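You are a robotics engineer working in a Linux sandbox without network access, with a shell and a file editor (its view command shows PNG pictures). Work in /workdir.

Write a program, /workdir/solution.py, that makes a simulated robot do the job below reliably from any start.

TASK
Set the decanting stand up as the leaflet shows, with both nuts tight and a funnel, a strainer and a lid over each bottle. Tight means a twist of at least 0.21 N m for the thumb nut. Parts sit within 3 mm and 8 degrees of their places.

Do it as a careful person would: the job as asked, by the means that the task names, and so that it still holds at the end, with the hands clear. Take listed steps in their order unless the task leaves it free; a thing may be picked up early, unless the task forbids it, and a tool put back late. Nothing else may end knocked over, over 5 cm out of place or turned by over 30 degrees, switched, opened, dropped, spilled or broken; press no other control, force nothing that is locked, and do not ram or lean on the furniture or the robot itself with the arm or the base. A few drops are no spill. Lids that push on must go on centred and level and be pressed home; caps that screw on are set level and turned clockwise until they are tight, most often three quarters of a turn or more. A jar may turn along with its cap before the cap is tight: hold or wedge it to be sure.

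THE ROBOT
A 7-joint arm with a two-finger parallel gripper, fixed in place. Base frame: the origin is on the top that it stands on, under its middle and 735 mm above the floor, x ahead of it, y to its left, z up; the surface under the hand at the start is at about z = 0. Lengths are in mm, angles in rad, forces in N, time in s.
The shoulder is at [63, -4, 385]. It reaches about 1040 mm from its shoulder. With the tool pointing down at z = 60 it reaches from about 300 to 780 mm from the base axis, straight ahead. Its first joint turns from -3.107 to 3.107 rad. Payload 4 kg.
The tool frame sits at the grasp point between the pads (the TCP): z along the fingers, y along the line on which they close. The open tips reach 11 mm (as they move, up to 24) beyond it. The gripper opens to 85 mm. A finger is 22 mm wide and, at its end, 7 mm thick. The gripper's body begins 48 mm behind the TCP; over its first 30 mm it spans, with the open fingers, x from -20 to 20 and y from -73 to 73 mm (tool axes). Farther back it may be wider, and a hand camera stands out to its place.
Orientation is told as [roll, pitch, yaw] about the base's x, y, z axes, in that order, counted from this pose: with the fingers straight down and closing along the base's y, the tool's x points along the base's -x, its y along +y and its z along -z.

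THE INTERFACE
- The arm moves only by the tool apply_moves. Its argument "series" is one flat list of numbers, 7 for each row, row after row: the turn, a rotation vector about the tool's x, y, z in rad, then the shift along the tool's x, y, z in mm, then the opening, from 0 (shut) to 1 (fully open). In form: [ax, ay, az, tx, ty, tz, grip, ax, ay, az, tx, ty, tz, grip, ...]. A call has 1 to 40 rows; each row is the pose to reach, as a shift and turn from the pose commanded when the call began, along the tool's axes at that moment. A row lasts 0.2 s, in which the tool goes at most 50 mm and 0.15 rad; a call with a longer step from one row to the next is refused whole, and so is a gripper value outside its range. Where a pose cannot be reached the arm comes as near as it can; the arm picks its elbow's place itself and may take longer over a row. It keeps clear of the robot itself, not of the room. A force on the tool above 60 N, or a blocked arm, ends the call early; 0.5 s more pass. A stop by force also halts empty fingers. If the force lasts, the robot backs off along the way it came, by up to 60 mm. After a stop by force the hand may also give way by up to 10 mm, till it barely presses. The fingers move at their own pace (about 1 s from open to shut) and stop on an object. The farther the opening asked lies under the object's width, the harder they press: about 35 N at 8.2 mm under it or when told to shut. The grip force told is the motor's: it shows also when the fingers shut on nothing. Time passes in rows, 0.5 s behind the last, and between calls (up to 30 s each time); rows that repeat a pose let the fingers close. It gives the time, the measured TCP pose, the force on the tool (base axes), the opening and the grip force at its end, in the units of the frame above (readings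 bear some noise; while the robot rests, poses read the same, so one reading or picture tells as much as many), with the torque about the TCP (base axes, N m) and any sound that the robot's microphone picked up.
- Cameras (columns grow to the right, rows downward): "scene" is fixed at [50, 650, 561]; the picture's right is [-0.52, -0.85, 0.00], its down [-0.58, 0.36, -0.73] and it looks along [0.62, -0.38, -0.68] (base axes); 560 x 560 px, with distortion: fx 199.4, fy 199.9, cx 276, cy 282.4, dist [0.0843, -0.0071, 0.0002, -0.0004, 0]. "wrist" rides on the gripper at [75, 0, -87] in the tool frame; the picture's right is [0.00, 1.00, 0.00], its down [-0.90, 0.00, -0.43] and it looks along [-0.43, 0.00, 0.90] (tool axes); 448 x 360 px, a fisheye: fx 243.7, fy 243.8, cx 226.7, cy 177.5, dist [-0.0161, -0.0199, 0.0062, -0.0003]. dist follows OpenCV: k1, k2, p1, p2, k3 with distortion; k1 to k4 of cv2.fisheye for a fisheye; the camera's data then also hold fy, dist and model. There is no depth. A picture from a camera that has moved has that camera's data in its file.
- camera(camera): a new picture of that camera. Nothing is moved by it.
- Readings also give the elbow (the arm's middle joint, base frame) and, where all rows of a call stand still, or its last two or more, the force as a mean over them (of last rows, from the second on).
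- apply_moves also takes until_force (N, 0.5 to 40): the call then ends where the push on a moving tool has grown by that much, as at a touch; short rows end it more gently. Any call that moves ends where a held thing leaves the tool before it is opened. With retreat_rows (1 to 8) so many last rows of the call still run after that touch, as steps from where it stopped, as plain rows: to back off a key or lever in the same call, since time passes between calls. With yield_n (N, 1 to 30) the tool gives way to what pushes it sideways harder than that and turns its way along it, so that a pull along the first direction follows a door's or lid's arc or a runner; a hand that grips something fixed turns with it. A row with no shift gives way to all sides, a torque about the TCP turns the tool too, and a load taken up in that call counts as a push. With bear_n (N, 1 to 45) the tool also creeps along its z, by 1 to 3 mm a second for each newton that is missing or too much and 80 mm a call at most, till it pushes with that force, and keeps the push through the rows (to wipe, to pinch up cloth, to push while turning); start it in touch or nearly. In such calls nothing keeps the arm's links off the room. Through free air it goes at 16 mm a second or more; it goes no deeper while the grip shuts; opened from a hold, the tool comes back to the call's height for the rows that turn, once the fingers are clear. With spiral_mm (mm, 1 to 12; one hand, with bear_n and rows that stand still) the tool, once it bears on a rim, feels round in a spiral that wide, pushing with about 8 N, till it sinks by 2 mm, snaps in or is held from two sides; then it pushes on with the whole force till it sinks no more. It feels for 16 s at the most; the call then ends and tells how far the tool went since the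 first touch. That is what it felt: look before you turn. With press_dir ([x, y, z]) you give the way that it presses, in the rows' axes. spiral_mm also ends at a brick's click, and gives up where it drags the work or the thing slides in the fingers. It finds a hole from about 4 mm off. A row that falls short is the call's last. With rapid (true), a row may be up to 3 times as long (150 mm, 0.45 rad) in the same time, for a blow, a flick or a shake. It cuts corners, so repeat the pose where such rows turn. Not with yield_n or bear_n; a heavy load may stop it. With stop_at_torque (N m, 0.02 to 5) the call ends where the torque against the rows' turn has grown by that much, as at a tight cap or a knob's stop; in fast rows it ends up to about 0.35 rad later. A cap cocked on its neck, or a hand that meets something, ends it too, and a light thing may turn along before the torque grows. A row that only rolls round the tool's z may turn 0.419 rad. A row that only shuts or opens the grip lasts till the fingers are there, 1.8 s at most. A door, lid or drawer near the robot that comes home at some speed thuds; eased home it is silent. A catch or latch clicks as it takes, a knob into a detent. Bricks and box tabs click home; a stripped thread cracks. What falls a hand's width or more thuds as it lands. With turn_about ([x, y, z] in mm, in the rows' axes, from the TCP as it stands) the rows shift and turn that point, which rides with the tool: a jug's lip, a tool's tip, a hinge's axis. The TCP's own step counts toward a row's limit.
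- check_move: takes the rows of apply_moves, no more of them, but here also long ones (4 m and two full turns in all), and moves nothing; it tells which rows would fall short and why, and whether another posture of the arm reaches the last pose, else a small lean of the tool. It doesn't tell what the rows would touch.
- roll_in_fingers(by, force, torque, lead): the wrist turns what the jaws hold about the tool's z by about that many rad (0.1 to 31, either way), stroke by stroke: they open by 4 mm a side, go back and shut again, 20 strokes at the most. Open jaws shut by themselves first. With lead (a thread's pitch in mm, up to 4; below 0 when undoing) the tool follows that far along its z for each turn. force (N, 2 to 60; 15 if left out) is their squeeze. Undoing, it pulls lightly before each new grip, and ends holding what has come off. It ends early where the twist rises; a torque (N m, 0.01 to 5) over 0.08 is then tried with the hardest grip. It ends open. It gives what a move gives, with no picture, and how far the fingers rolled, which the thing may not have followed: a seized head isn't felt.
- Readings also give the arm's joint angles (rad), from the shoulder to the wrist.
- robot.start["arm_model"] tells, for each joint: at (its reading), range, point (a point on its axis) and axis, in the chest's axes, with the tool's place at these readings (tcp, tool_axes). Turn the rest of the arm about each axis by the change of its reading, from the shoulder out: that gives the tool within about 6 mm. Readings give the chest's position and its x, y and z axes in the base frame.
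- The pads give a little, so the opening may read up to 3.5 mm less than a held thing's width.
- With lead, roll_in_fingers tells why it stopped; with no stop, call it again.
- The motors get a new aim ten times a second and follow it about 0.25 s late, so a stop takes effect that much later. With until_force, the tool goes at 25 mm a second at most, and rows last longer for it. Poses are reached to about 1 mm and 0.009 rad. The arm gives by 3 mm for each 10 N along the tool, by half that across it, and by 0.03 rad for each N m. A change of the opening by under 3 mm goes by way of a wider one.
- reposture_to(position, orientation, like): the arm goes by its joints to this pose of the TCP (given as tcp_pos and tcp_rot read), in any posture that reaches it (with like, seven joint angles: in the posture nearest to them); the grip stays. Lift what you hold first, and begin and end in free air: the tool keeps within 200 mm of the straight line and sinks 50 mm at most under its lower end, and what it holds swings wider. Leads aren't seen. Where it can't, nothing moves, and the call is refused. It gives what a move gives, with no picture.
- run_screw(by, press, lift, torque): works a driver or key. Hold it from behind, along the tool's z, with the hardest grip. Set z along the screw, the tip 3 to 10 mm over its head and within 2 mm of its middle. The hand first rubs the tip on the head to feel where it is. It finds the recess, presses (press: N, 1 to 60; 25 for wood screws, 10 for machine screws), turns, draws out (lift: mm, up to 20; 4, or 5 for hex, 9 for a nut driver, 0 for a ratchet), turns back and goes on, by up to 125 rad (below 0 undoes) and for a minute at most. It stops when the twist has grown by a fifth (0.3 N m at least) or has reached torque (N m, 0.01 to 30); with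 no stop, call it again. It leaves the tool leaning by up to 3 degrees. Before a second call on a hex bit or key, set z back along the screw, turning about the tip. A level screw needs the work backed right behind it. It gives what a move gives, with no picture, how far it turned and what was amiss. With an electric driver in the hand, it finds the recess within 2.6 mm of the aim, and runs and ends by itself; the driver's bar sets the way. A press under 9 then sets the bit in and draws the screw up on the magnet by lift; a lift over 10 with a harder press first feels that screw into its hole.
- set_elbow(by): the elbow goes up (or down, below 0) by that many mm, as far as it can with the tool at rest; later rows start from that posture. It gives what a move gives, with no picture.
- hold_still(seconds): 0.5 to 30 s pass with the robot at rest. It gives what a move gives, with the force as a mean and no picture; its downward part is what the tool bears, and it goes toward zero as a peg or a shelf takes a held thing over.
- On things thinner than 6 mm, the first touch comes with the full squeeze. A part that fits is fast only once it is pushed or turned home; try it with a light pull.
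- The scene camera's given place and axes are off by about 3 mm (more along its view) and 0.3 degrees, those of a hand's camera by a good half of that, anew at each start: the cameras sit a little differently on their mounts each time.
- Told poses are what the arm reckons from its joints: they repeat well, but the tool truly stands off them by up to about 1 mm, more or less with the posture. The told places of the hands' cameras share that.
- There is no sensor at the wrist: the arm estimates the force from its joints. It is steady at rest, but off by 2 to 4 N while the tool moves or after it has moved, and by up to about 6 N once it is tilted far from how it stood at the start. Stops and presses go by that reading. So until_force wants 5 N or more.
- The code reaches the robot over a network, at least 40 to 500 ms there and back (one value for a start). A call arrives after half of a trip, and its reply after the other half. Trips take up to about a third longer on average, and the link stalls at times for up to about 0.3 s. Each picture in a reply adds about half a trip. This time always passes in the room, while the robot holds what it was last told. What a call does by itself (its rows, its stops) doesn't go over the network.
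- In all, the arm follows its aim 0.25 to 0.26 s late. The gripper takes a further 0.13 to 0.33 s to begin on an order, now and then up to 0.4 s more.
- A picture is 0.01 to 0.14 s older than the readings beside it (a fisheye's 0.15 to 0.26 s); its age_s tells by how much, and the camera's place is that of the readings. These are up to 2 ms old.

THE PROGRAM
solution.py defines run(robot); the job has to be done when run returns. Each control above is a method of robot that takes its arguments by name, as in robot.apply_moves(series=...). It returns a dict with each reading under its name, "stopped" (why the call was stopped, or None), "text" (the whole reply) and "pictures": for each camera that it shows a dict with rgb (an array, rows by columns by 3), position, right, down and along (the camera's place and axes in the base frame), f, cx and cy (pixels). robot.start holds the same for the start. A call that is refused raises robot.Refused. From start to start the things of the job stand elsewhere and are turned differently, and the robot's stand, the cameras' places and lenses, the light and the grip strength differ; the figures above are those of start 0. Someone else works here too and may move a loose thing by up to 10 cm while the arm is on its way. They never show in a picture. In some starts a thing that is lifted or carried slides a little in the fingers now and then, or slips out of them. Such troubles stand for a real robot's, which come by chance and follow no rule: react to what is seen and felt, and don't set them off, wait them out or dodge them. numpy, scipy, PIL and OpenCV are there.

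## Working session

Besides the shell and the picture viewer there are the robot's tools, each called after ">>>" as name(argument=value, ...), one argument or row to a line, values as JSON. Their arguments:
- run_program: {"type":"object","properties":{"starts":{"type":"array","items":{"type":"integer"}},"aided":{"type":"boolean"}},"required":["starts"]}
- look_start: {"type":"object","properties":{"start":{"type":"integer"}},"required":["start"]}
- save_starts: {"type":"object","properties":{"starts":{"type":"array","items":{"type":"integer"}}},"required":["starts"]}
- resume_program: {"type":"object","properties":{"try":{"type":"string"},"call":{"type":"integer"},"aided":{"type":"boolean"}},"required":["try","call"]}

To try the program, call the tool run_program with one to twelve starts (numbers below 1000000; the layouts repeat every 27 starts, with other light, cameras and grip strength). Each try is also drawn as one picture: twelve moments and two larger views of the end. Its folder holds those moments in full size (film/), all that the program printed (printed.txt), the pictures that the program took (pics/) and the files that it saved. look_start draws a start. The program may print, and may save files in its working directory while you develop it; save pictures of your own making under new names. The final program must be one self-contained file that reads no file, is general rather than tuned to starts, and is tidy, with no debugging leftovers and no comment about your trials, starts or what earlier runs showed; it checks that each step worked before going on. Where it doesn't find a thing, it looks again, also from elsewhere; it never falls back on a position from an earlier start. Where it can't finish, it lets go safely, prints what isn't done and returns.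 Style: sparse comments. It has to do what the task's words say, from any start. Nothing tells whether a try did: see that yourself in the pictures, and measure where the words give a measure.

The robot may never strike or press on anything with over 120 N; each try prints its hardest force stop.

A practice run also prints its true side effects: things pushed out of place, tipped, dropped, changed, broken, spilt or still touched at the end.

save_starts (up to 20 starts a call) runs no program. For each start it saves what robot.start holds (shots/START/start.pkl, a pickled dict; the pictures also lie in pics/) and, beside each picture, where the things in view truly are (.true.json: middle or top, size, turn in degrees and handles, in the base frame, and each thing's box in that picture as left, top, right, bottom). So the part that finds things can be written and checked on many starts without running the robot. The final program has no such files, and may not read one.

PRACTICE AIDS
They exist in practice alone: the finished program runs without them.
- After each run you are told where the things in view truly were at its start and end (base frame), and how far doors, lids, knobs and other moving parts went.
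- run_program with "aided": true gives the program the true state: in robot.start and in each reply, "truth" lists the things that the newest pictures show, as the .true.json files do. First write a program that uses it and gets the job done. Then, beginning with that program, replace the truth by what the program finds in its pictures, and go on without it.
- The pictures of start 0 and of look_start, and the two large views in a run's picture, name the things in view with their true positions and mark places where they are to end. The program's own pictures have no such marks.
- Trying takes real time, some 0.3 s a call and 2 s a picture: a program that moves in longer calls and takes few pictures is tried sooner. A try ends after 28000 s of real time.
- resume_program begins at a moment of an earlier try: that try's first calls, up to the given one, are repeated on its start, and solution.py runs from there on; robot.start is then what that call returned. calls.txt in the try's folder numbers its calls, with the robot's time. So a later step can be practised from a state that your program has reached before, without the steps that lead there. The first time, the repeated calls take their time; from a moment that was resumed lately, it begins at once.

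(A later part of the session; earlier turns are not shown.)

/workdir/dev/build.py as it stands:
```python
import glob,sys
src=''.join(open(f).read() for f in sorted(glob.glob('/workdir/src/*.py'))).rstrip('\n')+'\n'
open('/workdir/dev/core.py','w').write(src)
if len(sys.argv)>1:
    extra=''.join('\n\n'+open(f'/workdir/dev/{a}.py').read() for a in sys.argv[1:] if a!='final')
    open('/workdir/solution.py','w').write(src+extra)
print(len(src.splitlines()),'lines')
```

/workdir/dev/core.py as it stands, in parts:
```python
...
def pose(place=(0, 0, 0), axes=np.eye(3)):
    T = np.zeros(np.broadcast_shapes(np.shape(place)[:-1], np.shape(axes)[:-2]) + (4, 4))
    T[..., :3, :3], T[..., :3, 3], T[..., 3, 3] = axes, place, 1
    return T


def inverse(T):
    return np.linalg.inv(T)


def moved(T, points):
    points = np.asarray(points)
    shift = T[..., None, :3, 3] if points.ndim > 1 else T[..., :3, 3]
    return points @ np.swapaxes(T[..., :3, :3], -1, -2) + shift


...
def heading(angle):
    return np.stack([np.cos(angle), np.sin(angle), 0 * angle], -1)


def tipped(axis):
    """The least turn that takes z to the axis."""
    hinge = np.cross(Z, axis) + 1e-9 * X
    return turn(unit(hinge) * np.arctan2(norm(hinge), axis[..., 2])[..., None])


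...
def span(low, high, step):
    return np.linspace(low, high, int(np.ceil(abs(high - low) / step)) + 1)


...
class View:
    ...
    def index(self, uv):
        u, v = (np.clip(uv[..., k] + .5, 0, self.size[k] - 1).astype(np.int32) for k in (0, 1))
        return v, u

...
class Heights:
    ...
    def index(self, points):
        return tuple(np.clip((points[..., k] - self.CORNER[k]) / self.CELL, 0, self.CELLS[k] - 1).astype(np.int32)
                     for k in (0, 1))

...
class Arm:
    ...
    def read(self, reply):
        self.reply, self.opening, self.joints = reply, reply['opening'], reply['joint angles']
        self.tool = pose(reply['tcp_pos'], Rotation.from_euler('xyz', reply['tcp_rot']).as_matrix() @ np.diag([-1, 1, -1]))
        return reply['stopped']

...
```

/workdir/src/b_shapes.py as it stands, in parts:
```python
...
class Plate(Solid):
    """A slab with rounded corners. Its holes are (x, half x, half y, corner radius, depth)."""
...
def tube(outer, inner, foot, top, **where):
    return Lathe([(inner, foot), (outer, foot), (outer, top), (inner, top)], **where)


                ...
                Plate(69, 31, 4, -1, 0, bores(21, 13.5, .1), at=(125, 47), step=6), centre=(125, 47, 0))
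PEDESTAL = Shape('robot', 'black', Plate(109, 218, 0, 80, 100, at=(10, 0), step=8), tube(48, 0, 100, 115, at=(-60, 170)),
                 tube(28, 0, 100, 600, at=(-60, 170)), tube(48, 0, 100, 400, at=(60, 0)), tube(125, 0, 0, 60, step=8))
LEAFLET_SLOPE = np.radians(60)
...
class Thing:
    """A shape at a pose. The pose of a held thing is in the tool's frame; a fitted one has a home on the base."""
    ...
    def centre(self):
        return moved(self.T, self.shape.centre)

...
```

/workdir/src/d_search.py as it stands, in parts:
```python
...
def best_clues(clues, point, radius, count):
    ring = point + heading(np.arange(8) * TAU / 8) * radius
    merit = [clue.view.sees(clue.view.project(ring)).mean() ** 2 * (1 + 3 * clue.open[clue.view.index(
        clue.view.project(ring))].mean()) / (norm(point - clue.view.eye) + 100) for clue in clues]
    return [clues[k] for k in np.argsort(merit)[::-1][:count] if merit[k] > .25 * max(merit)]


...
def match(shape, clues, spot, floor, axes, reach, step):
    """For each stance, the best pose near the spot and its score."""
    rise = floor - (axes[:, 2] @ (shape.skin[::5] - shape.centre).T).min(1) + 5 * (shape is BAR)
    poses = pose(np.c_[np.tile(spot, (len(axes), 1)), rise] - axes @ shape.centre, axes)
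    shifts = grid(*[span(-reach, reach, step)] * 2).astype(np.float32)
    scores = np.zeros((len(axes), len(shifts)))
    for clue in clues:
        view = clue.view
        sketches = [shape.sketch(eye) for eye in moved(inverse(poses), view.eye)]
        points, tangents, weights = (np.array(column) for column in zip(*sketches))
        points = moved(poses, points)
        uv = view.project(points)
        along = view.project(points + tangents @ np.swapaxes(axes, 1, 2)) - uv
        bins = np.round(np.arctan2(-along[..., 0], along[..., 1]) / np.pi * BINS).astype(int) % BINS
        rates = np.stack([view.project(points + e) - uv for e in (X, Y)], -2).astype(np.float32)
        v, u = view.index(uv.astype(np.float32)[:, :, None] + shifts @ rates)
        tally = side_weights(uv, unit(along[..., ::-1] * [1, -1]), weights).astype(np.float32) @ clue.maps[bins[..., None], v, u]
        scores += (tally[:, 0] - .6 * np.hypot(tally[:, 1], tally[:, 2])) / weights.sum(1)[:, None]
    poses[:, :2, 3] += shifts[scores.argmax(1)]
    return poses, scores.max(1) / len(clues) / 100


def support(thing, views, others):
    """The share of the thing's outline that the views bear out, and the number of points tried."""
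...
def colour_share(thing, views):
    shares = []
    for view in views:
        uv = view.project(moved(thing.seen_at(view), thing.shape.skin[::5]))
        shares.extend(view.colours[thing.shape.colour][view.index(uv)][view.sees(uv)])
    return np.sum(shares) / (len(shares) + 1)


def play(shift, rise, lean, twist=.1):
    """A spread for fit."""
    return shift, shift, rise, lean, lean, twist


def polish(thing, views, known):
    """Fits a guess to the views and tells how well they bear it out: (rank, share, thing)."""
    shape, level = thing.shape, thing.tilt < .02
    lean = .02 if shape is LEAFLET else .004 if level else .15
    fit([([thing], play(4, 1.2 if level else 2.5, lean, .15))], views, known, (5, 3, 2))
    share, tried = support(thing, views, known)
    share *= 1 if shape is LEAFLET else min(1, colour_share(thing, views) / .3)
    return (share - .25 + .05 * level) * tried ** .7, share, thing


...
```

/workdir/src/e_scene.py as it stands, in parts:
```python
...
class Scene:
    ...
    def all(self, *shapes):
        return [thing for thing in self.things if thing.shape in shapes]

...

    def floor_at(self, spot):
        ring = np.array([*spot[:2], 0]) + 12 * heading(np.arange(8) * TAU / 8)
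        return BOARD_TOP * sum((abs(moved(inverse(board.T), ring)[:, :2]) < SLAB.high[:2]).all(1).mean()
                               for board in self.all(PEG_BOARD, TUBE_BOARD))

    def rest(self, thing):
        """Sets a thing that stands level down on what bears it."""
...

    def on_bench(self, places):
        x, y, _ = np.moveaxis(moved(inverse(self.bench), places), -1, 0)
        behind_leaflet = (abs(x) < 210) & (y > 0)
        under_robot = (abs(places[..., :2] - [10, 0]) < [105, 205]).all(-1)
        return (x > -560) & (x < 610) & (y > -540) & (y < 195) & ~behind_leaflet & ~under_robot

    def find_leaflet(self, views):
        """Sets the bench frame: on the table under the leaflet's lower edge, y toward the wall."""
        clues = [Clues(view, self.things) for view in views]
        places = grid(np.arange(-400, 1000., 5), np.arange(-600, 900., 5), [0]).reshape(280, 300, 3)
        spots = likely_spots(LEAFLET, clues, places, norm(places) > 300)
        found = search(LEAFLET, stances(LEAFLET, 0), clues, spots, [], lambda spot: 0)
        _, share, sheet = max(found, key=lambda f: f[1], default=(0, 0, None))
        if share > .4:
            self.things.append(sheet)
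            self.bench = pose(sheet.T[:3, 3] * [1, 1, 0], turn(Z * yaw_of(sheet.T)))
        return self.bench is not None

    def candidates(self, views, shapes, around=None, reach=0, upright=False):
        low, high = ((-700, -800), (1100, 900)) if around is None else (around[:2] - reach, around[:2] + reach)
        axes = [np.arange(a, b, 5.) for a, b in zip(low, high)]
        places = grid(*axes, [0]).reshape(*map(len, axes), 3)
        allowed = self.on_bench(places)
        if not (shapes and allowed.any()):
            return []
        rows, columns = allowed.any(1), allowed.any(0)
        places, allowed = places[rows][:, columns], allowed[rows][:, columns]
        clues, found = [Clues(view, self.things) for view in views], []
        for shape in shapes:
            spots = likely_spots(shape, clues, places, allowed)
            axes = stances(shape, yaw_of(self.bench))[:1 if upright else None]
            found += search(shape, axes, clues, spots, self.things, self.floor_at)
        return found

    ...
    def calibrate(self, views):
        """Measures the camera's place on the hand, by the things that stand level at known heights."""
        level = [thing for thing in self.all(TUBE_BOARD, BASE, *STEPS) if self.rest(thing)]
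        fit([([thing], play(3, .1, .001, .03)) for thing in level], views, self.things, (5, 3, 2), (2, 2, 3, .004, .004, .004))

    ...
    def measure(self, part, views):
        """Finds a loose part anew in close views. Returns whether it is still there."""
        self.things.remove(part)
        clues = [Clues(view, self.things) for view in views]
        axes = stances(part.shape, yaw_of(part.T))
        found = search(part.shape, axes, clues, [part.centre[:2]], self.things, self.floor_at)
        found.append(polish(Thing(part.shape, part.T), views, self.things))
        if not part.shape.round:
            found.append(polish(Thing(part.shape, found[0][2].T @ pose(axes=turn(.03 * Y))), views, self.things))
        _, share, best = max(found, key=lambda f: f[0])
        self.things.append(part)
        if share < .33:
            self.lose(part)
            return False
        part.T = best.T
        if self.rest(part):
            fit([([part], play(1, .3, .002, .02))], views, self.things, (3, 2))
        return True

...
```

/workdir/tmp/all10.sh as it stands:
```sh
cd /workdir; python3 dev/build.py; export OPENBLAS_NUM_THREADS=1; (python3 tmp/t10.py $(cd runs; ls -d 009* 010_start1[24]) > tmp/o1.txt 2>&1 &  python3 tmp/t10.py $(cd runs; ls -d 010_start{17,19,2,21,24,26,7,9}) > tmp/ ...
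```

View /workdir/tmp/a.png

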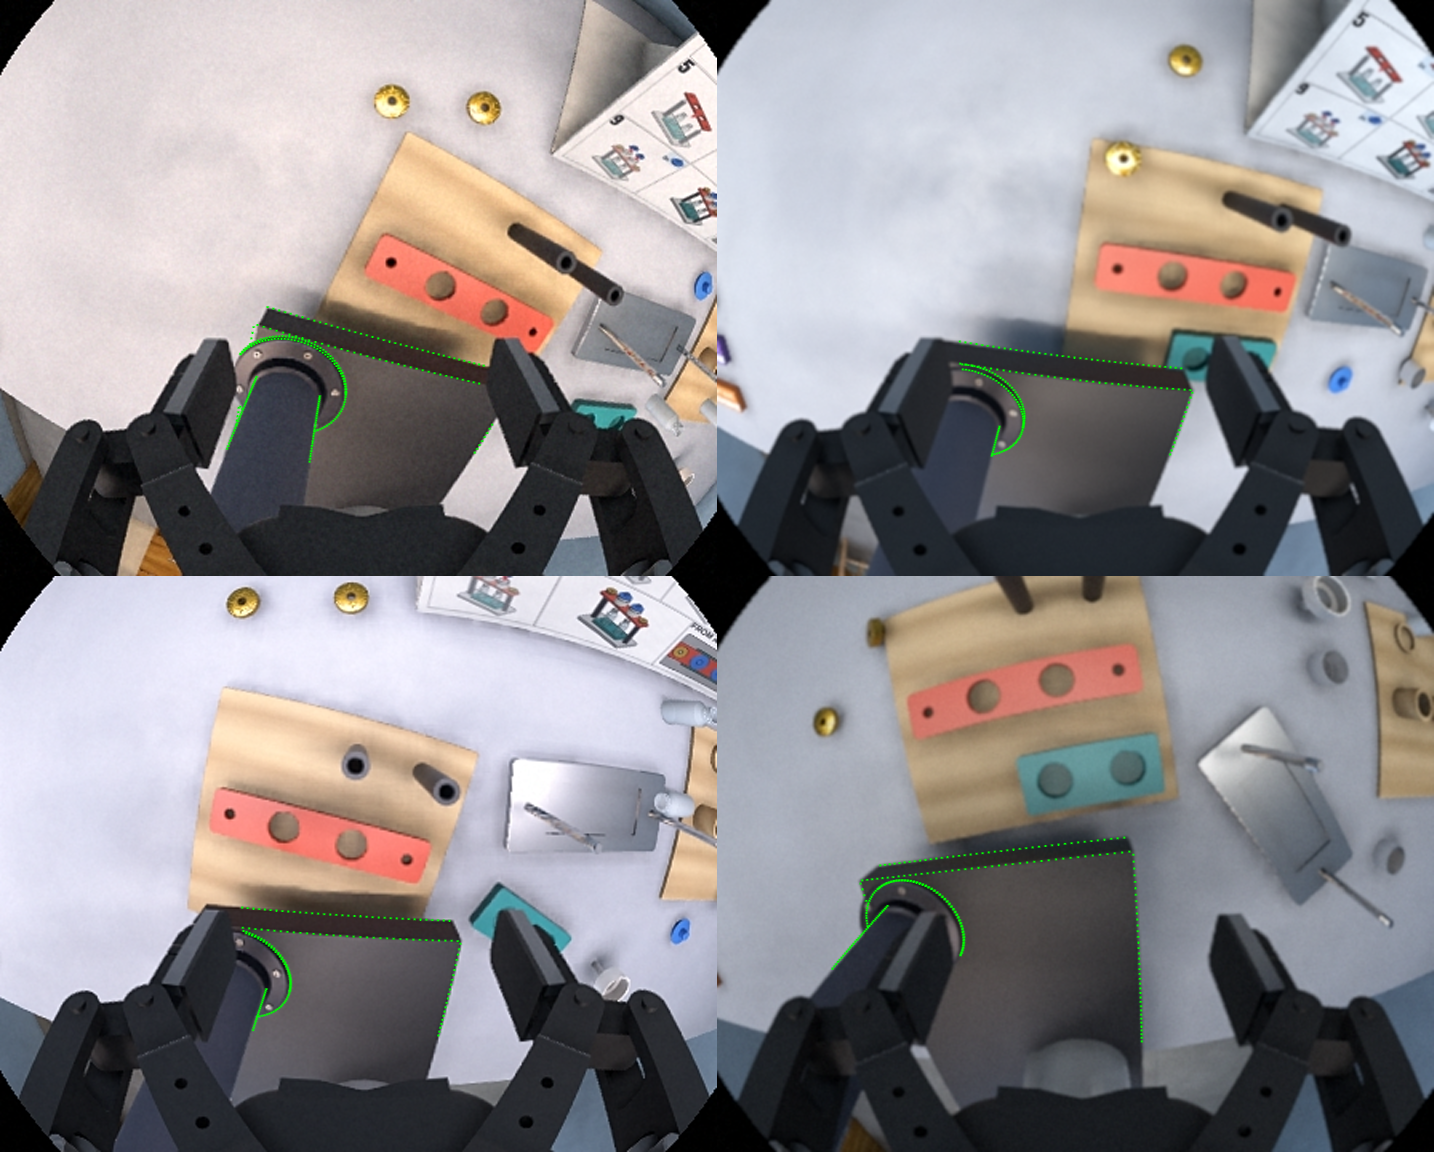

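```bash
cd /workdir; python3 - <<'E'
def sub(f,a,b,n=1):
    s=open(f).read(); assert a in s,(f,a); open(f,'w').write(s.replace(a,b) if n==0 else s.replace(a,b,n))
sub('src/b_shapes.py',"""Plate(109, 218, 0, 80, 100, at=(10, 0), step=8), tube(48, 0, 100, 115, at=(-60, 170)),
                 tube(28, 0, 100, 600, at=(-60, 170)), tube(48, 0, 100, 400, at=(60, 0)), tube(125, 0, 0, 60, step=8))""",
"""Plate(105, 216, 0, 68, 101, at=(15, 0), step=8), tube(48, 0, 101, 400, at=(60, 0)),
                 tube(45, 0, 101, 108, at=(-57, 170)), tube(28, 0, 101, 600, at=(-57, 170)))""")
sub('src/e_scene.py',"(abs(places[..., :2] - [10, 0]) < [105, 205])","(abs(places[..., :2] - [15, 0]) < [100, 210])")
E
bash tmp/all10.sh; sed -i 's/^for s in (0,3,6.*/for s in ():/' tmp/t11.py; OPENBLAS_NUM_THREADS=1 python3 tmp/t11.py
```

```text
1103 lines
009_start10 2s 29s [ 0.25  1.65 -2.82]  [] 
009_start13 2s 23s [-0.14 -2.47 -3.08]  [] 
009_start15 2s 25s [ 0.86  0.88 -0.42]  [] strainer:0.62!!e4 z-6 tilt0/0@[767. 308.  17.]
009_start5 3s 24s [-1.11  0.6  -1.34]  [] 
009_start6 2s 32s [-1.2   1.7  -1.62]  [] bottle:0.48 bottle:0.45!!e771 z-25 tilt93/0@[-88.  48.  15.]
009_start8 2s 25s [ 1.02  0.4  -1.85]  [] funnel:0.43!!e523 z-7 tilt60/61@[100. 517.  19.]
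010_start12 2s 25s [-0.5  0.3 -1.2]  [] 
010_start14 2s 24s [0.78 1.9  0.94]  [] 
010_start17 1s 25s [-0.6   0.85 -2.19]  [] strainer:0.68!!e3 z-6 tilt0/0@[808. 337.  17.]
010_start19 2s 29s [ 1.01  2.72 -2.62]  [] bottle:0.50
010_start2 2s 22s [0.84 1.09 1.1 ]  [] 
010_start21 2s 30s [-0.53  0.6   1.9 ]  [] bottle:0.50!!e619 z-22 tilt72/0@[-90.   8.  26.]
010_start24 3s 26s [-0.69 -0.1   0.87]  [] 
010_start26 2s 22s [ 2.3  -1.31 -2.34]  [] 
010_start7 2s 23s [ 1.54  0.92 -3.55]  [] 
010_start9 2s 22s [ 2.31  0.38 -4.44]  [] bar:0.75!!e3 z-5 tilt0/0@[ 35. 282.  16.]
bar 111
bottle 308
strainer 256
nut 256
sleeve 172
lid 146
funnel 186
nest 111
009_start10 11s nest:NONE@[199.  86.  16.] bottle:0.7(th11,tilt11) bottle:1.3(th11,tilt11) sleeve:2.3(th11,tilt11) sleeve:2.5 bar:2.2(th9,tilt9) nut:0.8 nut:4.4(th23,tilt22) funnel:2.0(th34,tilt46) funnel:0.5 strainer:NONE@[751. -19.  15.] strainer:0.4 lid:0.2 lid:0.4
009_start13 12s nest:4.9(th9,tilt9) bottle:0.7(th11,tilt11) bottle:0.9 sleeve:2.2(th11,tilt11) sleeve:2.3 bar:1.3(th9,tilt9) nut:1.3 nut:1.5(th11,tilt11) funnel:2.4(th34,tilt36) funnel:1.5(th23,tilt22) strainer:0.3 strainer:1.3 lid:2.2(th23,tilt14) lid:1.1
009_start15 11s nest:4.0 bottle:NONE@[813. 408.  13.] bottle:0.6 sleeve:1.9 sleeve:2.1 bar:1.1(th9,tilt9) nut:1.5(th11,tilt11) nut:1.3 funnel:0.3 funnel:0.7 strainer:NONE@[767. 308.  17.] strainer:0.5 lid:0.6 lid:0.8
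009_start5 12s nest:4.8(th9,tilt9) bottle:7.8(th79,tilt13) bottle:0.4 sleeve:2.0 sleeve:2.4 bar:1.0 nut:0.6 nut:1.1 funnel:1.2(th23,tilt22) funnel:1.0(th11,tilt11) strainer:NONE@[746. 274.  14.] strainer:0.6 lid:0.2 lid:0.4
009_start6 12s nest:2.9 bottle:NONE@[-88.  48.  15.] bottle:0.7 sleeve:2.1 sleeve:2.2 bar:1.2 nut:1.4 nut:1.0 funnel:0.2 funnel:0.5 strainer:0.4 strainer:1.7 lid:2.1(th23,tilt22) lid:0.4
009_start8 10s nest:4.2(th9,tilt9) bottle:0.4 bottle:0.4 sleeve:2.1 sleeve:2.4 bar:1.4 nut:0.7 nut:1.0 funnel:NONE@[100. 517.  19.] funnel:0.4 strainer:NONE@[783. 208.  14.] strainer:NONE@[623. 498.  14.] lid:0.2 lid:1.0
010_start12 10s nest:NONE@[180. 202.  16.] bottle:NONE@[799. 304.   6.] bottle:0.4 sleeve:1.8 sleeve:2.2 bar:1.3 nut:1.0 nut:1.7 funnel:0.2 funnel:0.4 strainer:NONE@[771. 174.  21.] strainer:0.6 lid:0.9 lid:0.5
010_start14 9s nest:NONE@[181. 204.  16.] bottle:0.5 bottle:0.4 sleeve:1.8 sleeve:2.2 bar:1.3 nut:2.1(th11,tilt36) nut:0.9 funnel:0.2 funnel:0.4 strainer:NONE@[668. 470.  15.] strainer:1.4 lid:NONE@[789. 421.  15.] lid:0.4
010_start17 11s nest:3.3 bottle:7.7(th68,tilt22) bottle:0.2 sleeve:1.7 sleeve:2.3 bar:1.3 nut:2.0(th11,tilt8) nut:2.1 funnel:1.9(th34,tilt34) funnel:0.9(th11,tilt11) strainer:NONE@[808. 337.  17.] strainer:0.6 lid:0.2 lid:0.4
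010_start19 11s nest:3.2 bottle:5.2(th56,tilt32) bottle:0.2 sleeve:1.8 sleeve:2.2 bar:1.2 nut:1.7 nut:1.0 funnel:1.8(th34,tilt34) funnel:0.4 strainer:NONE@[776. 351.  20.] strainer:0.6 lid:2.1(th23,tilt22) lid:1.2(th11,tilt11)
010_start2 10s nest:3.8 bottle:0.2 bottle:0.9(th11,tilt11) sleeve:1.8 sleeve:2.2 bar:1.2 nut:0.5 nut:3.1(th23,tilt22) funnel:1.3(th23,tilt22) funnel:0.5 strainer:NONE@[605. 460.  18.] strainer:NONE@[703. 401.  23.] lid:2.7(th23,tilt23) lid:0.4
010_start21 14s nest:3.0 bottle:NONE@[-90.   8.  26.] bottle:0.4 sleeve:2.1 sleeve:2.2 bar:1.2(th9,tilt9) nut:0.5 nut:1.4 funnel:0.2 funnel:1.1 strainer:0.7(th0,tilt29) strainer:0.6 lid:1.1(th11,tilt9) lid:1.2
010_start24 13s nest:3.5 bottle:NONE@[708. 368.  10.] bottle:0.7(th11,tilt11) sleeve:2.3 sleeve:2.4 bar:1.1(th9,tilt9) nut:3.2(th11,tilt37) nut:0.9 funnel:0.3 funnel:1.2(th11,tilt11) strainer:0.5 strainer:0.6 lid:0.3 lid:2.0(th11,tilt11)
010_start26 12s nest:4.7(th9,tilt9) bottle:0.5 bottle:0.5 sleeve:2.2 sleeve:2.3 bar:2.0 nut:3.1(th11,tilt35) nut:1.4 funnel:1.2(th23,tilt22) funnel:1.1(th11,tilt11) strainer:0.3 strainer:NONE@[896. 230.  14.] lid:2.0(th23,tilt22) lid:0.4
010_start7 11s nest:3.6 bottle:0.4 bottle:0.5 sleeve:1.8 sleeve:2.2 bar:1.2(th9,tilt9) nut:0.9 nut:2.0(th11,tilt11) funnel:0.2 funnel:0.5 strainer:0.4 strainer:0.7 lid:NONE@[719. 451.  16.] lid:0.4
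010_start9 12s nest:3.8 bottle:NONE@[385. 359.   7.] bottle:0.6 sleeve:2.1 sleeve:2.2 bar:1.0 nut:4.9(th11,tilt11) nut:1.4 funnel:0.7(th11,tilt11) funnel:0.8 strainer:NONE@[639. 395.  20.] strainer:0.6 lid:0.2 lid:0.4
```

```bash
cd /workdir; python3 - <<'E'
def sub(f,a,b,n=1):
    s=open(f).read(); assert a in s,(f,a); open(f,'w').write(s.replace(a,b) if n==0 else s.replace(a,b,n))
f='src/d_search.py'
s=open(f).read()
s=s[:s.index('def polish(')]+'''def floor_under(points, known, margin=0):
    """The height of the table or board under each point."""
    on = [(abs(moved(inverse(board.T), points)[..., :2]) < SLAB.high[:2] + margin).all(-1)
          for board in known if board.shape.colour == 'wood']
    return BOARD_TOP * np.any(on, 0) + 0 * points[..., 2]


def set_down(thing, known):
    """Takes the error out of a thing's height by resting it on what bears it. Returns whether it stands level."""
    if thing.shape is LEAFLET:
        return False
    floor = 0 if thing.shape.colour == 'wood' else floor_under(thing.centre, known)
    floor = RIB_TOP if thing.shape is BAR and floor else floor
    if thing.tilt < .03 and abs(thing.T[2, 3] - floor) < 5:
        thing.T = pose([*thing.centre[:2], floor], tipped(thing.axis).T @ thing.T[:3, :3])
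        return True
    points = moved(thing.T, thing.shape.skin[::3])
    least, most = ((points[:, 2] - floor_under(points, known, margin)).min() for margin in (2, -2))
    thing.T = pose(-Z * (most if most < 0 else least if 0 < least < 5 else 0)) @ thing.T
    return False


def polish(thing, views, known):
    """Fits a guess to the views and tells how well they bear it out: (rank, share, thing)."""
    shape = thing.shape
    for shift, rise, lean, reaches in ((4, 1.2, .15, (5, 3)), (2, .4, .04, (3, 2))):
        level = set_down(thing, known)
        lean = .02 if shape is LEAFLET else .003 if level else lean
        fit([([thing], play(shift, rise, lean, shift / 30))], views, known, reaches)
    share, tried = support(thing, views, known)
    share *= 1 if shape is LEAFLET else min(1, colour_share(thing, views) / .3)
    return (share - .25 + .05 * level) * tried ** .7, share, thing


def search(shape, axes, clues, spots, known):
    """The best fit of the shape at each promising spot, as (rank, share, thing)."""
    rough = []
    reach, step = (15, 3) if shape.round else (35, 5)
    for spot in spots:
        chosen = best_clues(clues, np.array([*spot, 25]), min(shape.radius, 100), 4)
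        if chosen:
            floor = floor_under(np.array([*spot, 0]) + 12 * heading(span(0, TAU, .8)), known).mean()
            poses, scores = match(shape, chosen, spot, floor, axes, reach, step)
            order = [k for k in np.argsort(-scores)[:3] if scores[k] > .85 * scores.max()]
            if shape.round and 0 not in order and scores[0] > .6 * scores.max():
                order.append(0)
            rough.append((scores.max(), poses[order], [clue.view for clue in chosen]))
    return [max((polish(Thing(shape, T), views, known) for T in poses), key=lambda f: f[0])
            for score, poses, views in sorted(rough, key=lambda r: -r[0])[:5] if score > .09]
'''
open(f,'w').write(s)
sub(f,"""+ 5 * (shape is BAR)""","""+ (RIB_TOP - BOARD_TOP) * (shape is BAR and floor > 4)""")
f='src/e_scene.py'
s=open(f).read()
a=s.index('    def floor_at'); b=s.index('    def on_bench'); s=s[:a]+s[b:]
open(f,'w').write(s)
sub(f,", [], lambda spot: 0)",", [])")
sub(f,", self.things, self.floor_at)",", self.things)",0)
sub(f,"if self.rest(thing)]","if set_down(thing, self.things)]")
sub(f,"""        if self.rest(part):
            fit([([part], play(1, .3, .002, .02))], views, self.things, (3, 2))
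""","")
sub(f,"(abs(places[..., :2] - [15, 0]) < [100, 210]).all(-1)","(places[..., 0] < 115) & (abs(places[..., 1]) < 210)")
E
bash tmp/all10.sh
```

```text
1105 lines
009_start10 2s 31s [ 0.26  1.61 -2.83]  [] 
009_start13 2s 28s [ 0.12 -2.79 -3.41]  [] 
009_start15 1s 25s [ 0.86  0.87 -0.43]  [] 
009_start5 3s 28s [-1.11  0.6  -1.34]  [] 
009_start6 2s 32s [-1.21  1.71 -1.6 ]  [] bottle:0.49 bottle:0.45
009_start8 2s 29s [ 1.02  0.41 -1.85]  [] funnel:0.43!!e523 z-6 tilt60/61@[100. 517.  20.]
010_start12 2s 28s [-0.53  0.31 -1.13]  [] 
010_start14 2s 25s [0.78 1.9  0.93]  [] 
010_start17 1s 29s [-0.51  0.84 -2.22]  [] nut:0.66!!e2 z-1 tilt0/11@[314. 431.   7.]
010_start19 2s 29s [ 1.01  2.71 -2.62]  [] bottle:0.50
010_start2 2s 21s [0.78 1.02 1.05]  [] nut:0.76!!e3 z1 tilt11/0@[-60. 505.   8.]
010_start21 2s 33s [-0.44  0.59  2.03]  [] bottle:0.48
010_start24 3s 26s [-0.69 -0.1   0.87]  [] 
010_start26 2s 23s [ 2.23 -1.32 -2.34]  [] nut:0.58!!e3 z-4 tilt0/40@[ 65. 352.   7.]
010_start7 3s 26s [ 1.54  0.92 -3.56]  [] 
010_start9 2s 24s [ 2.28  0.53 -4.72]  [] nut:0.72!!e2 z0 tilt179/0@[-133.  337.    7.]
```

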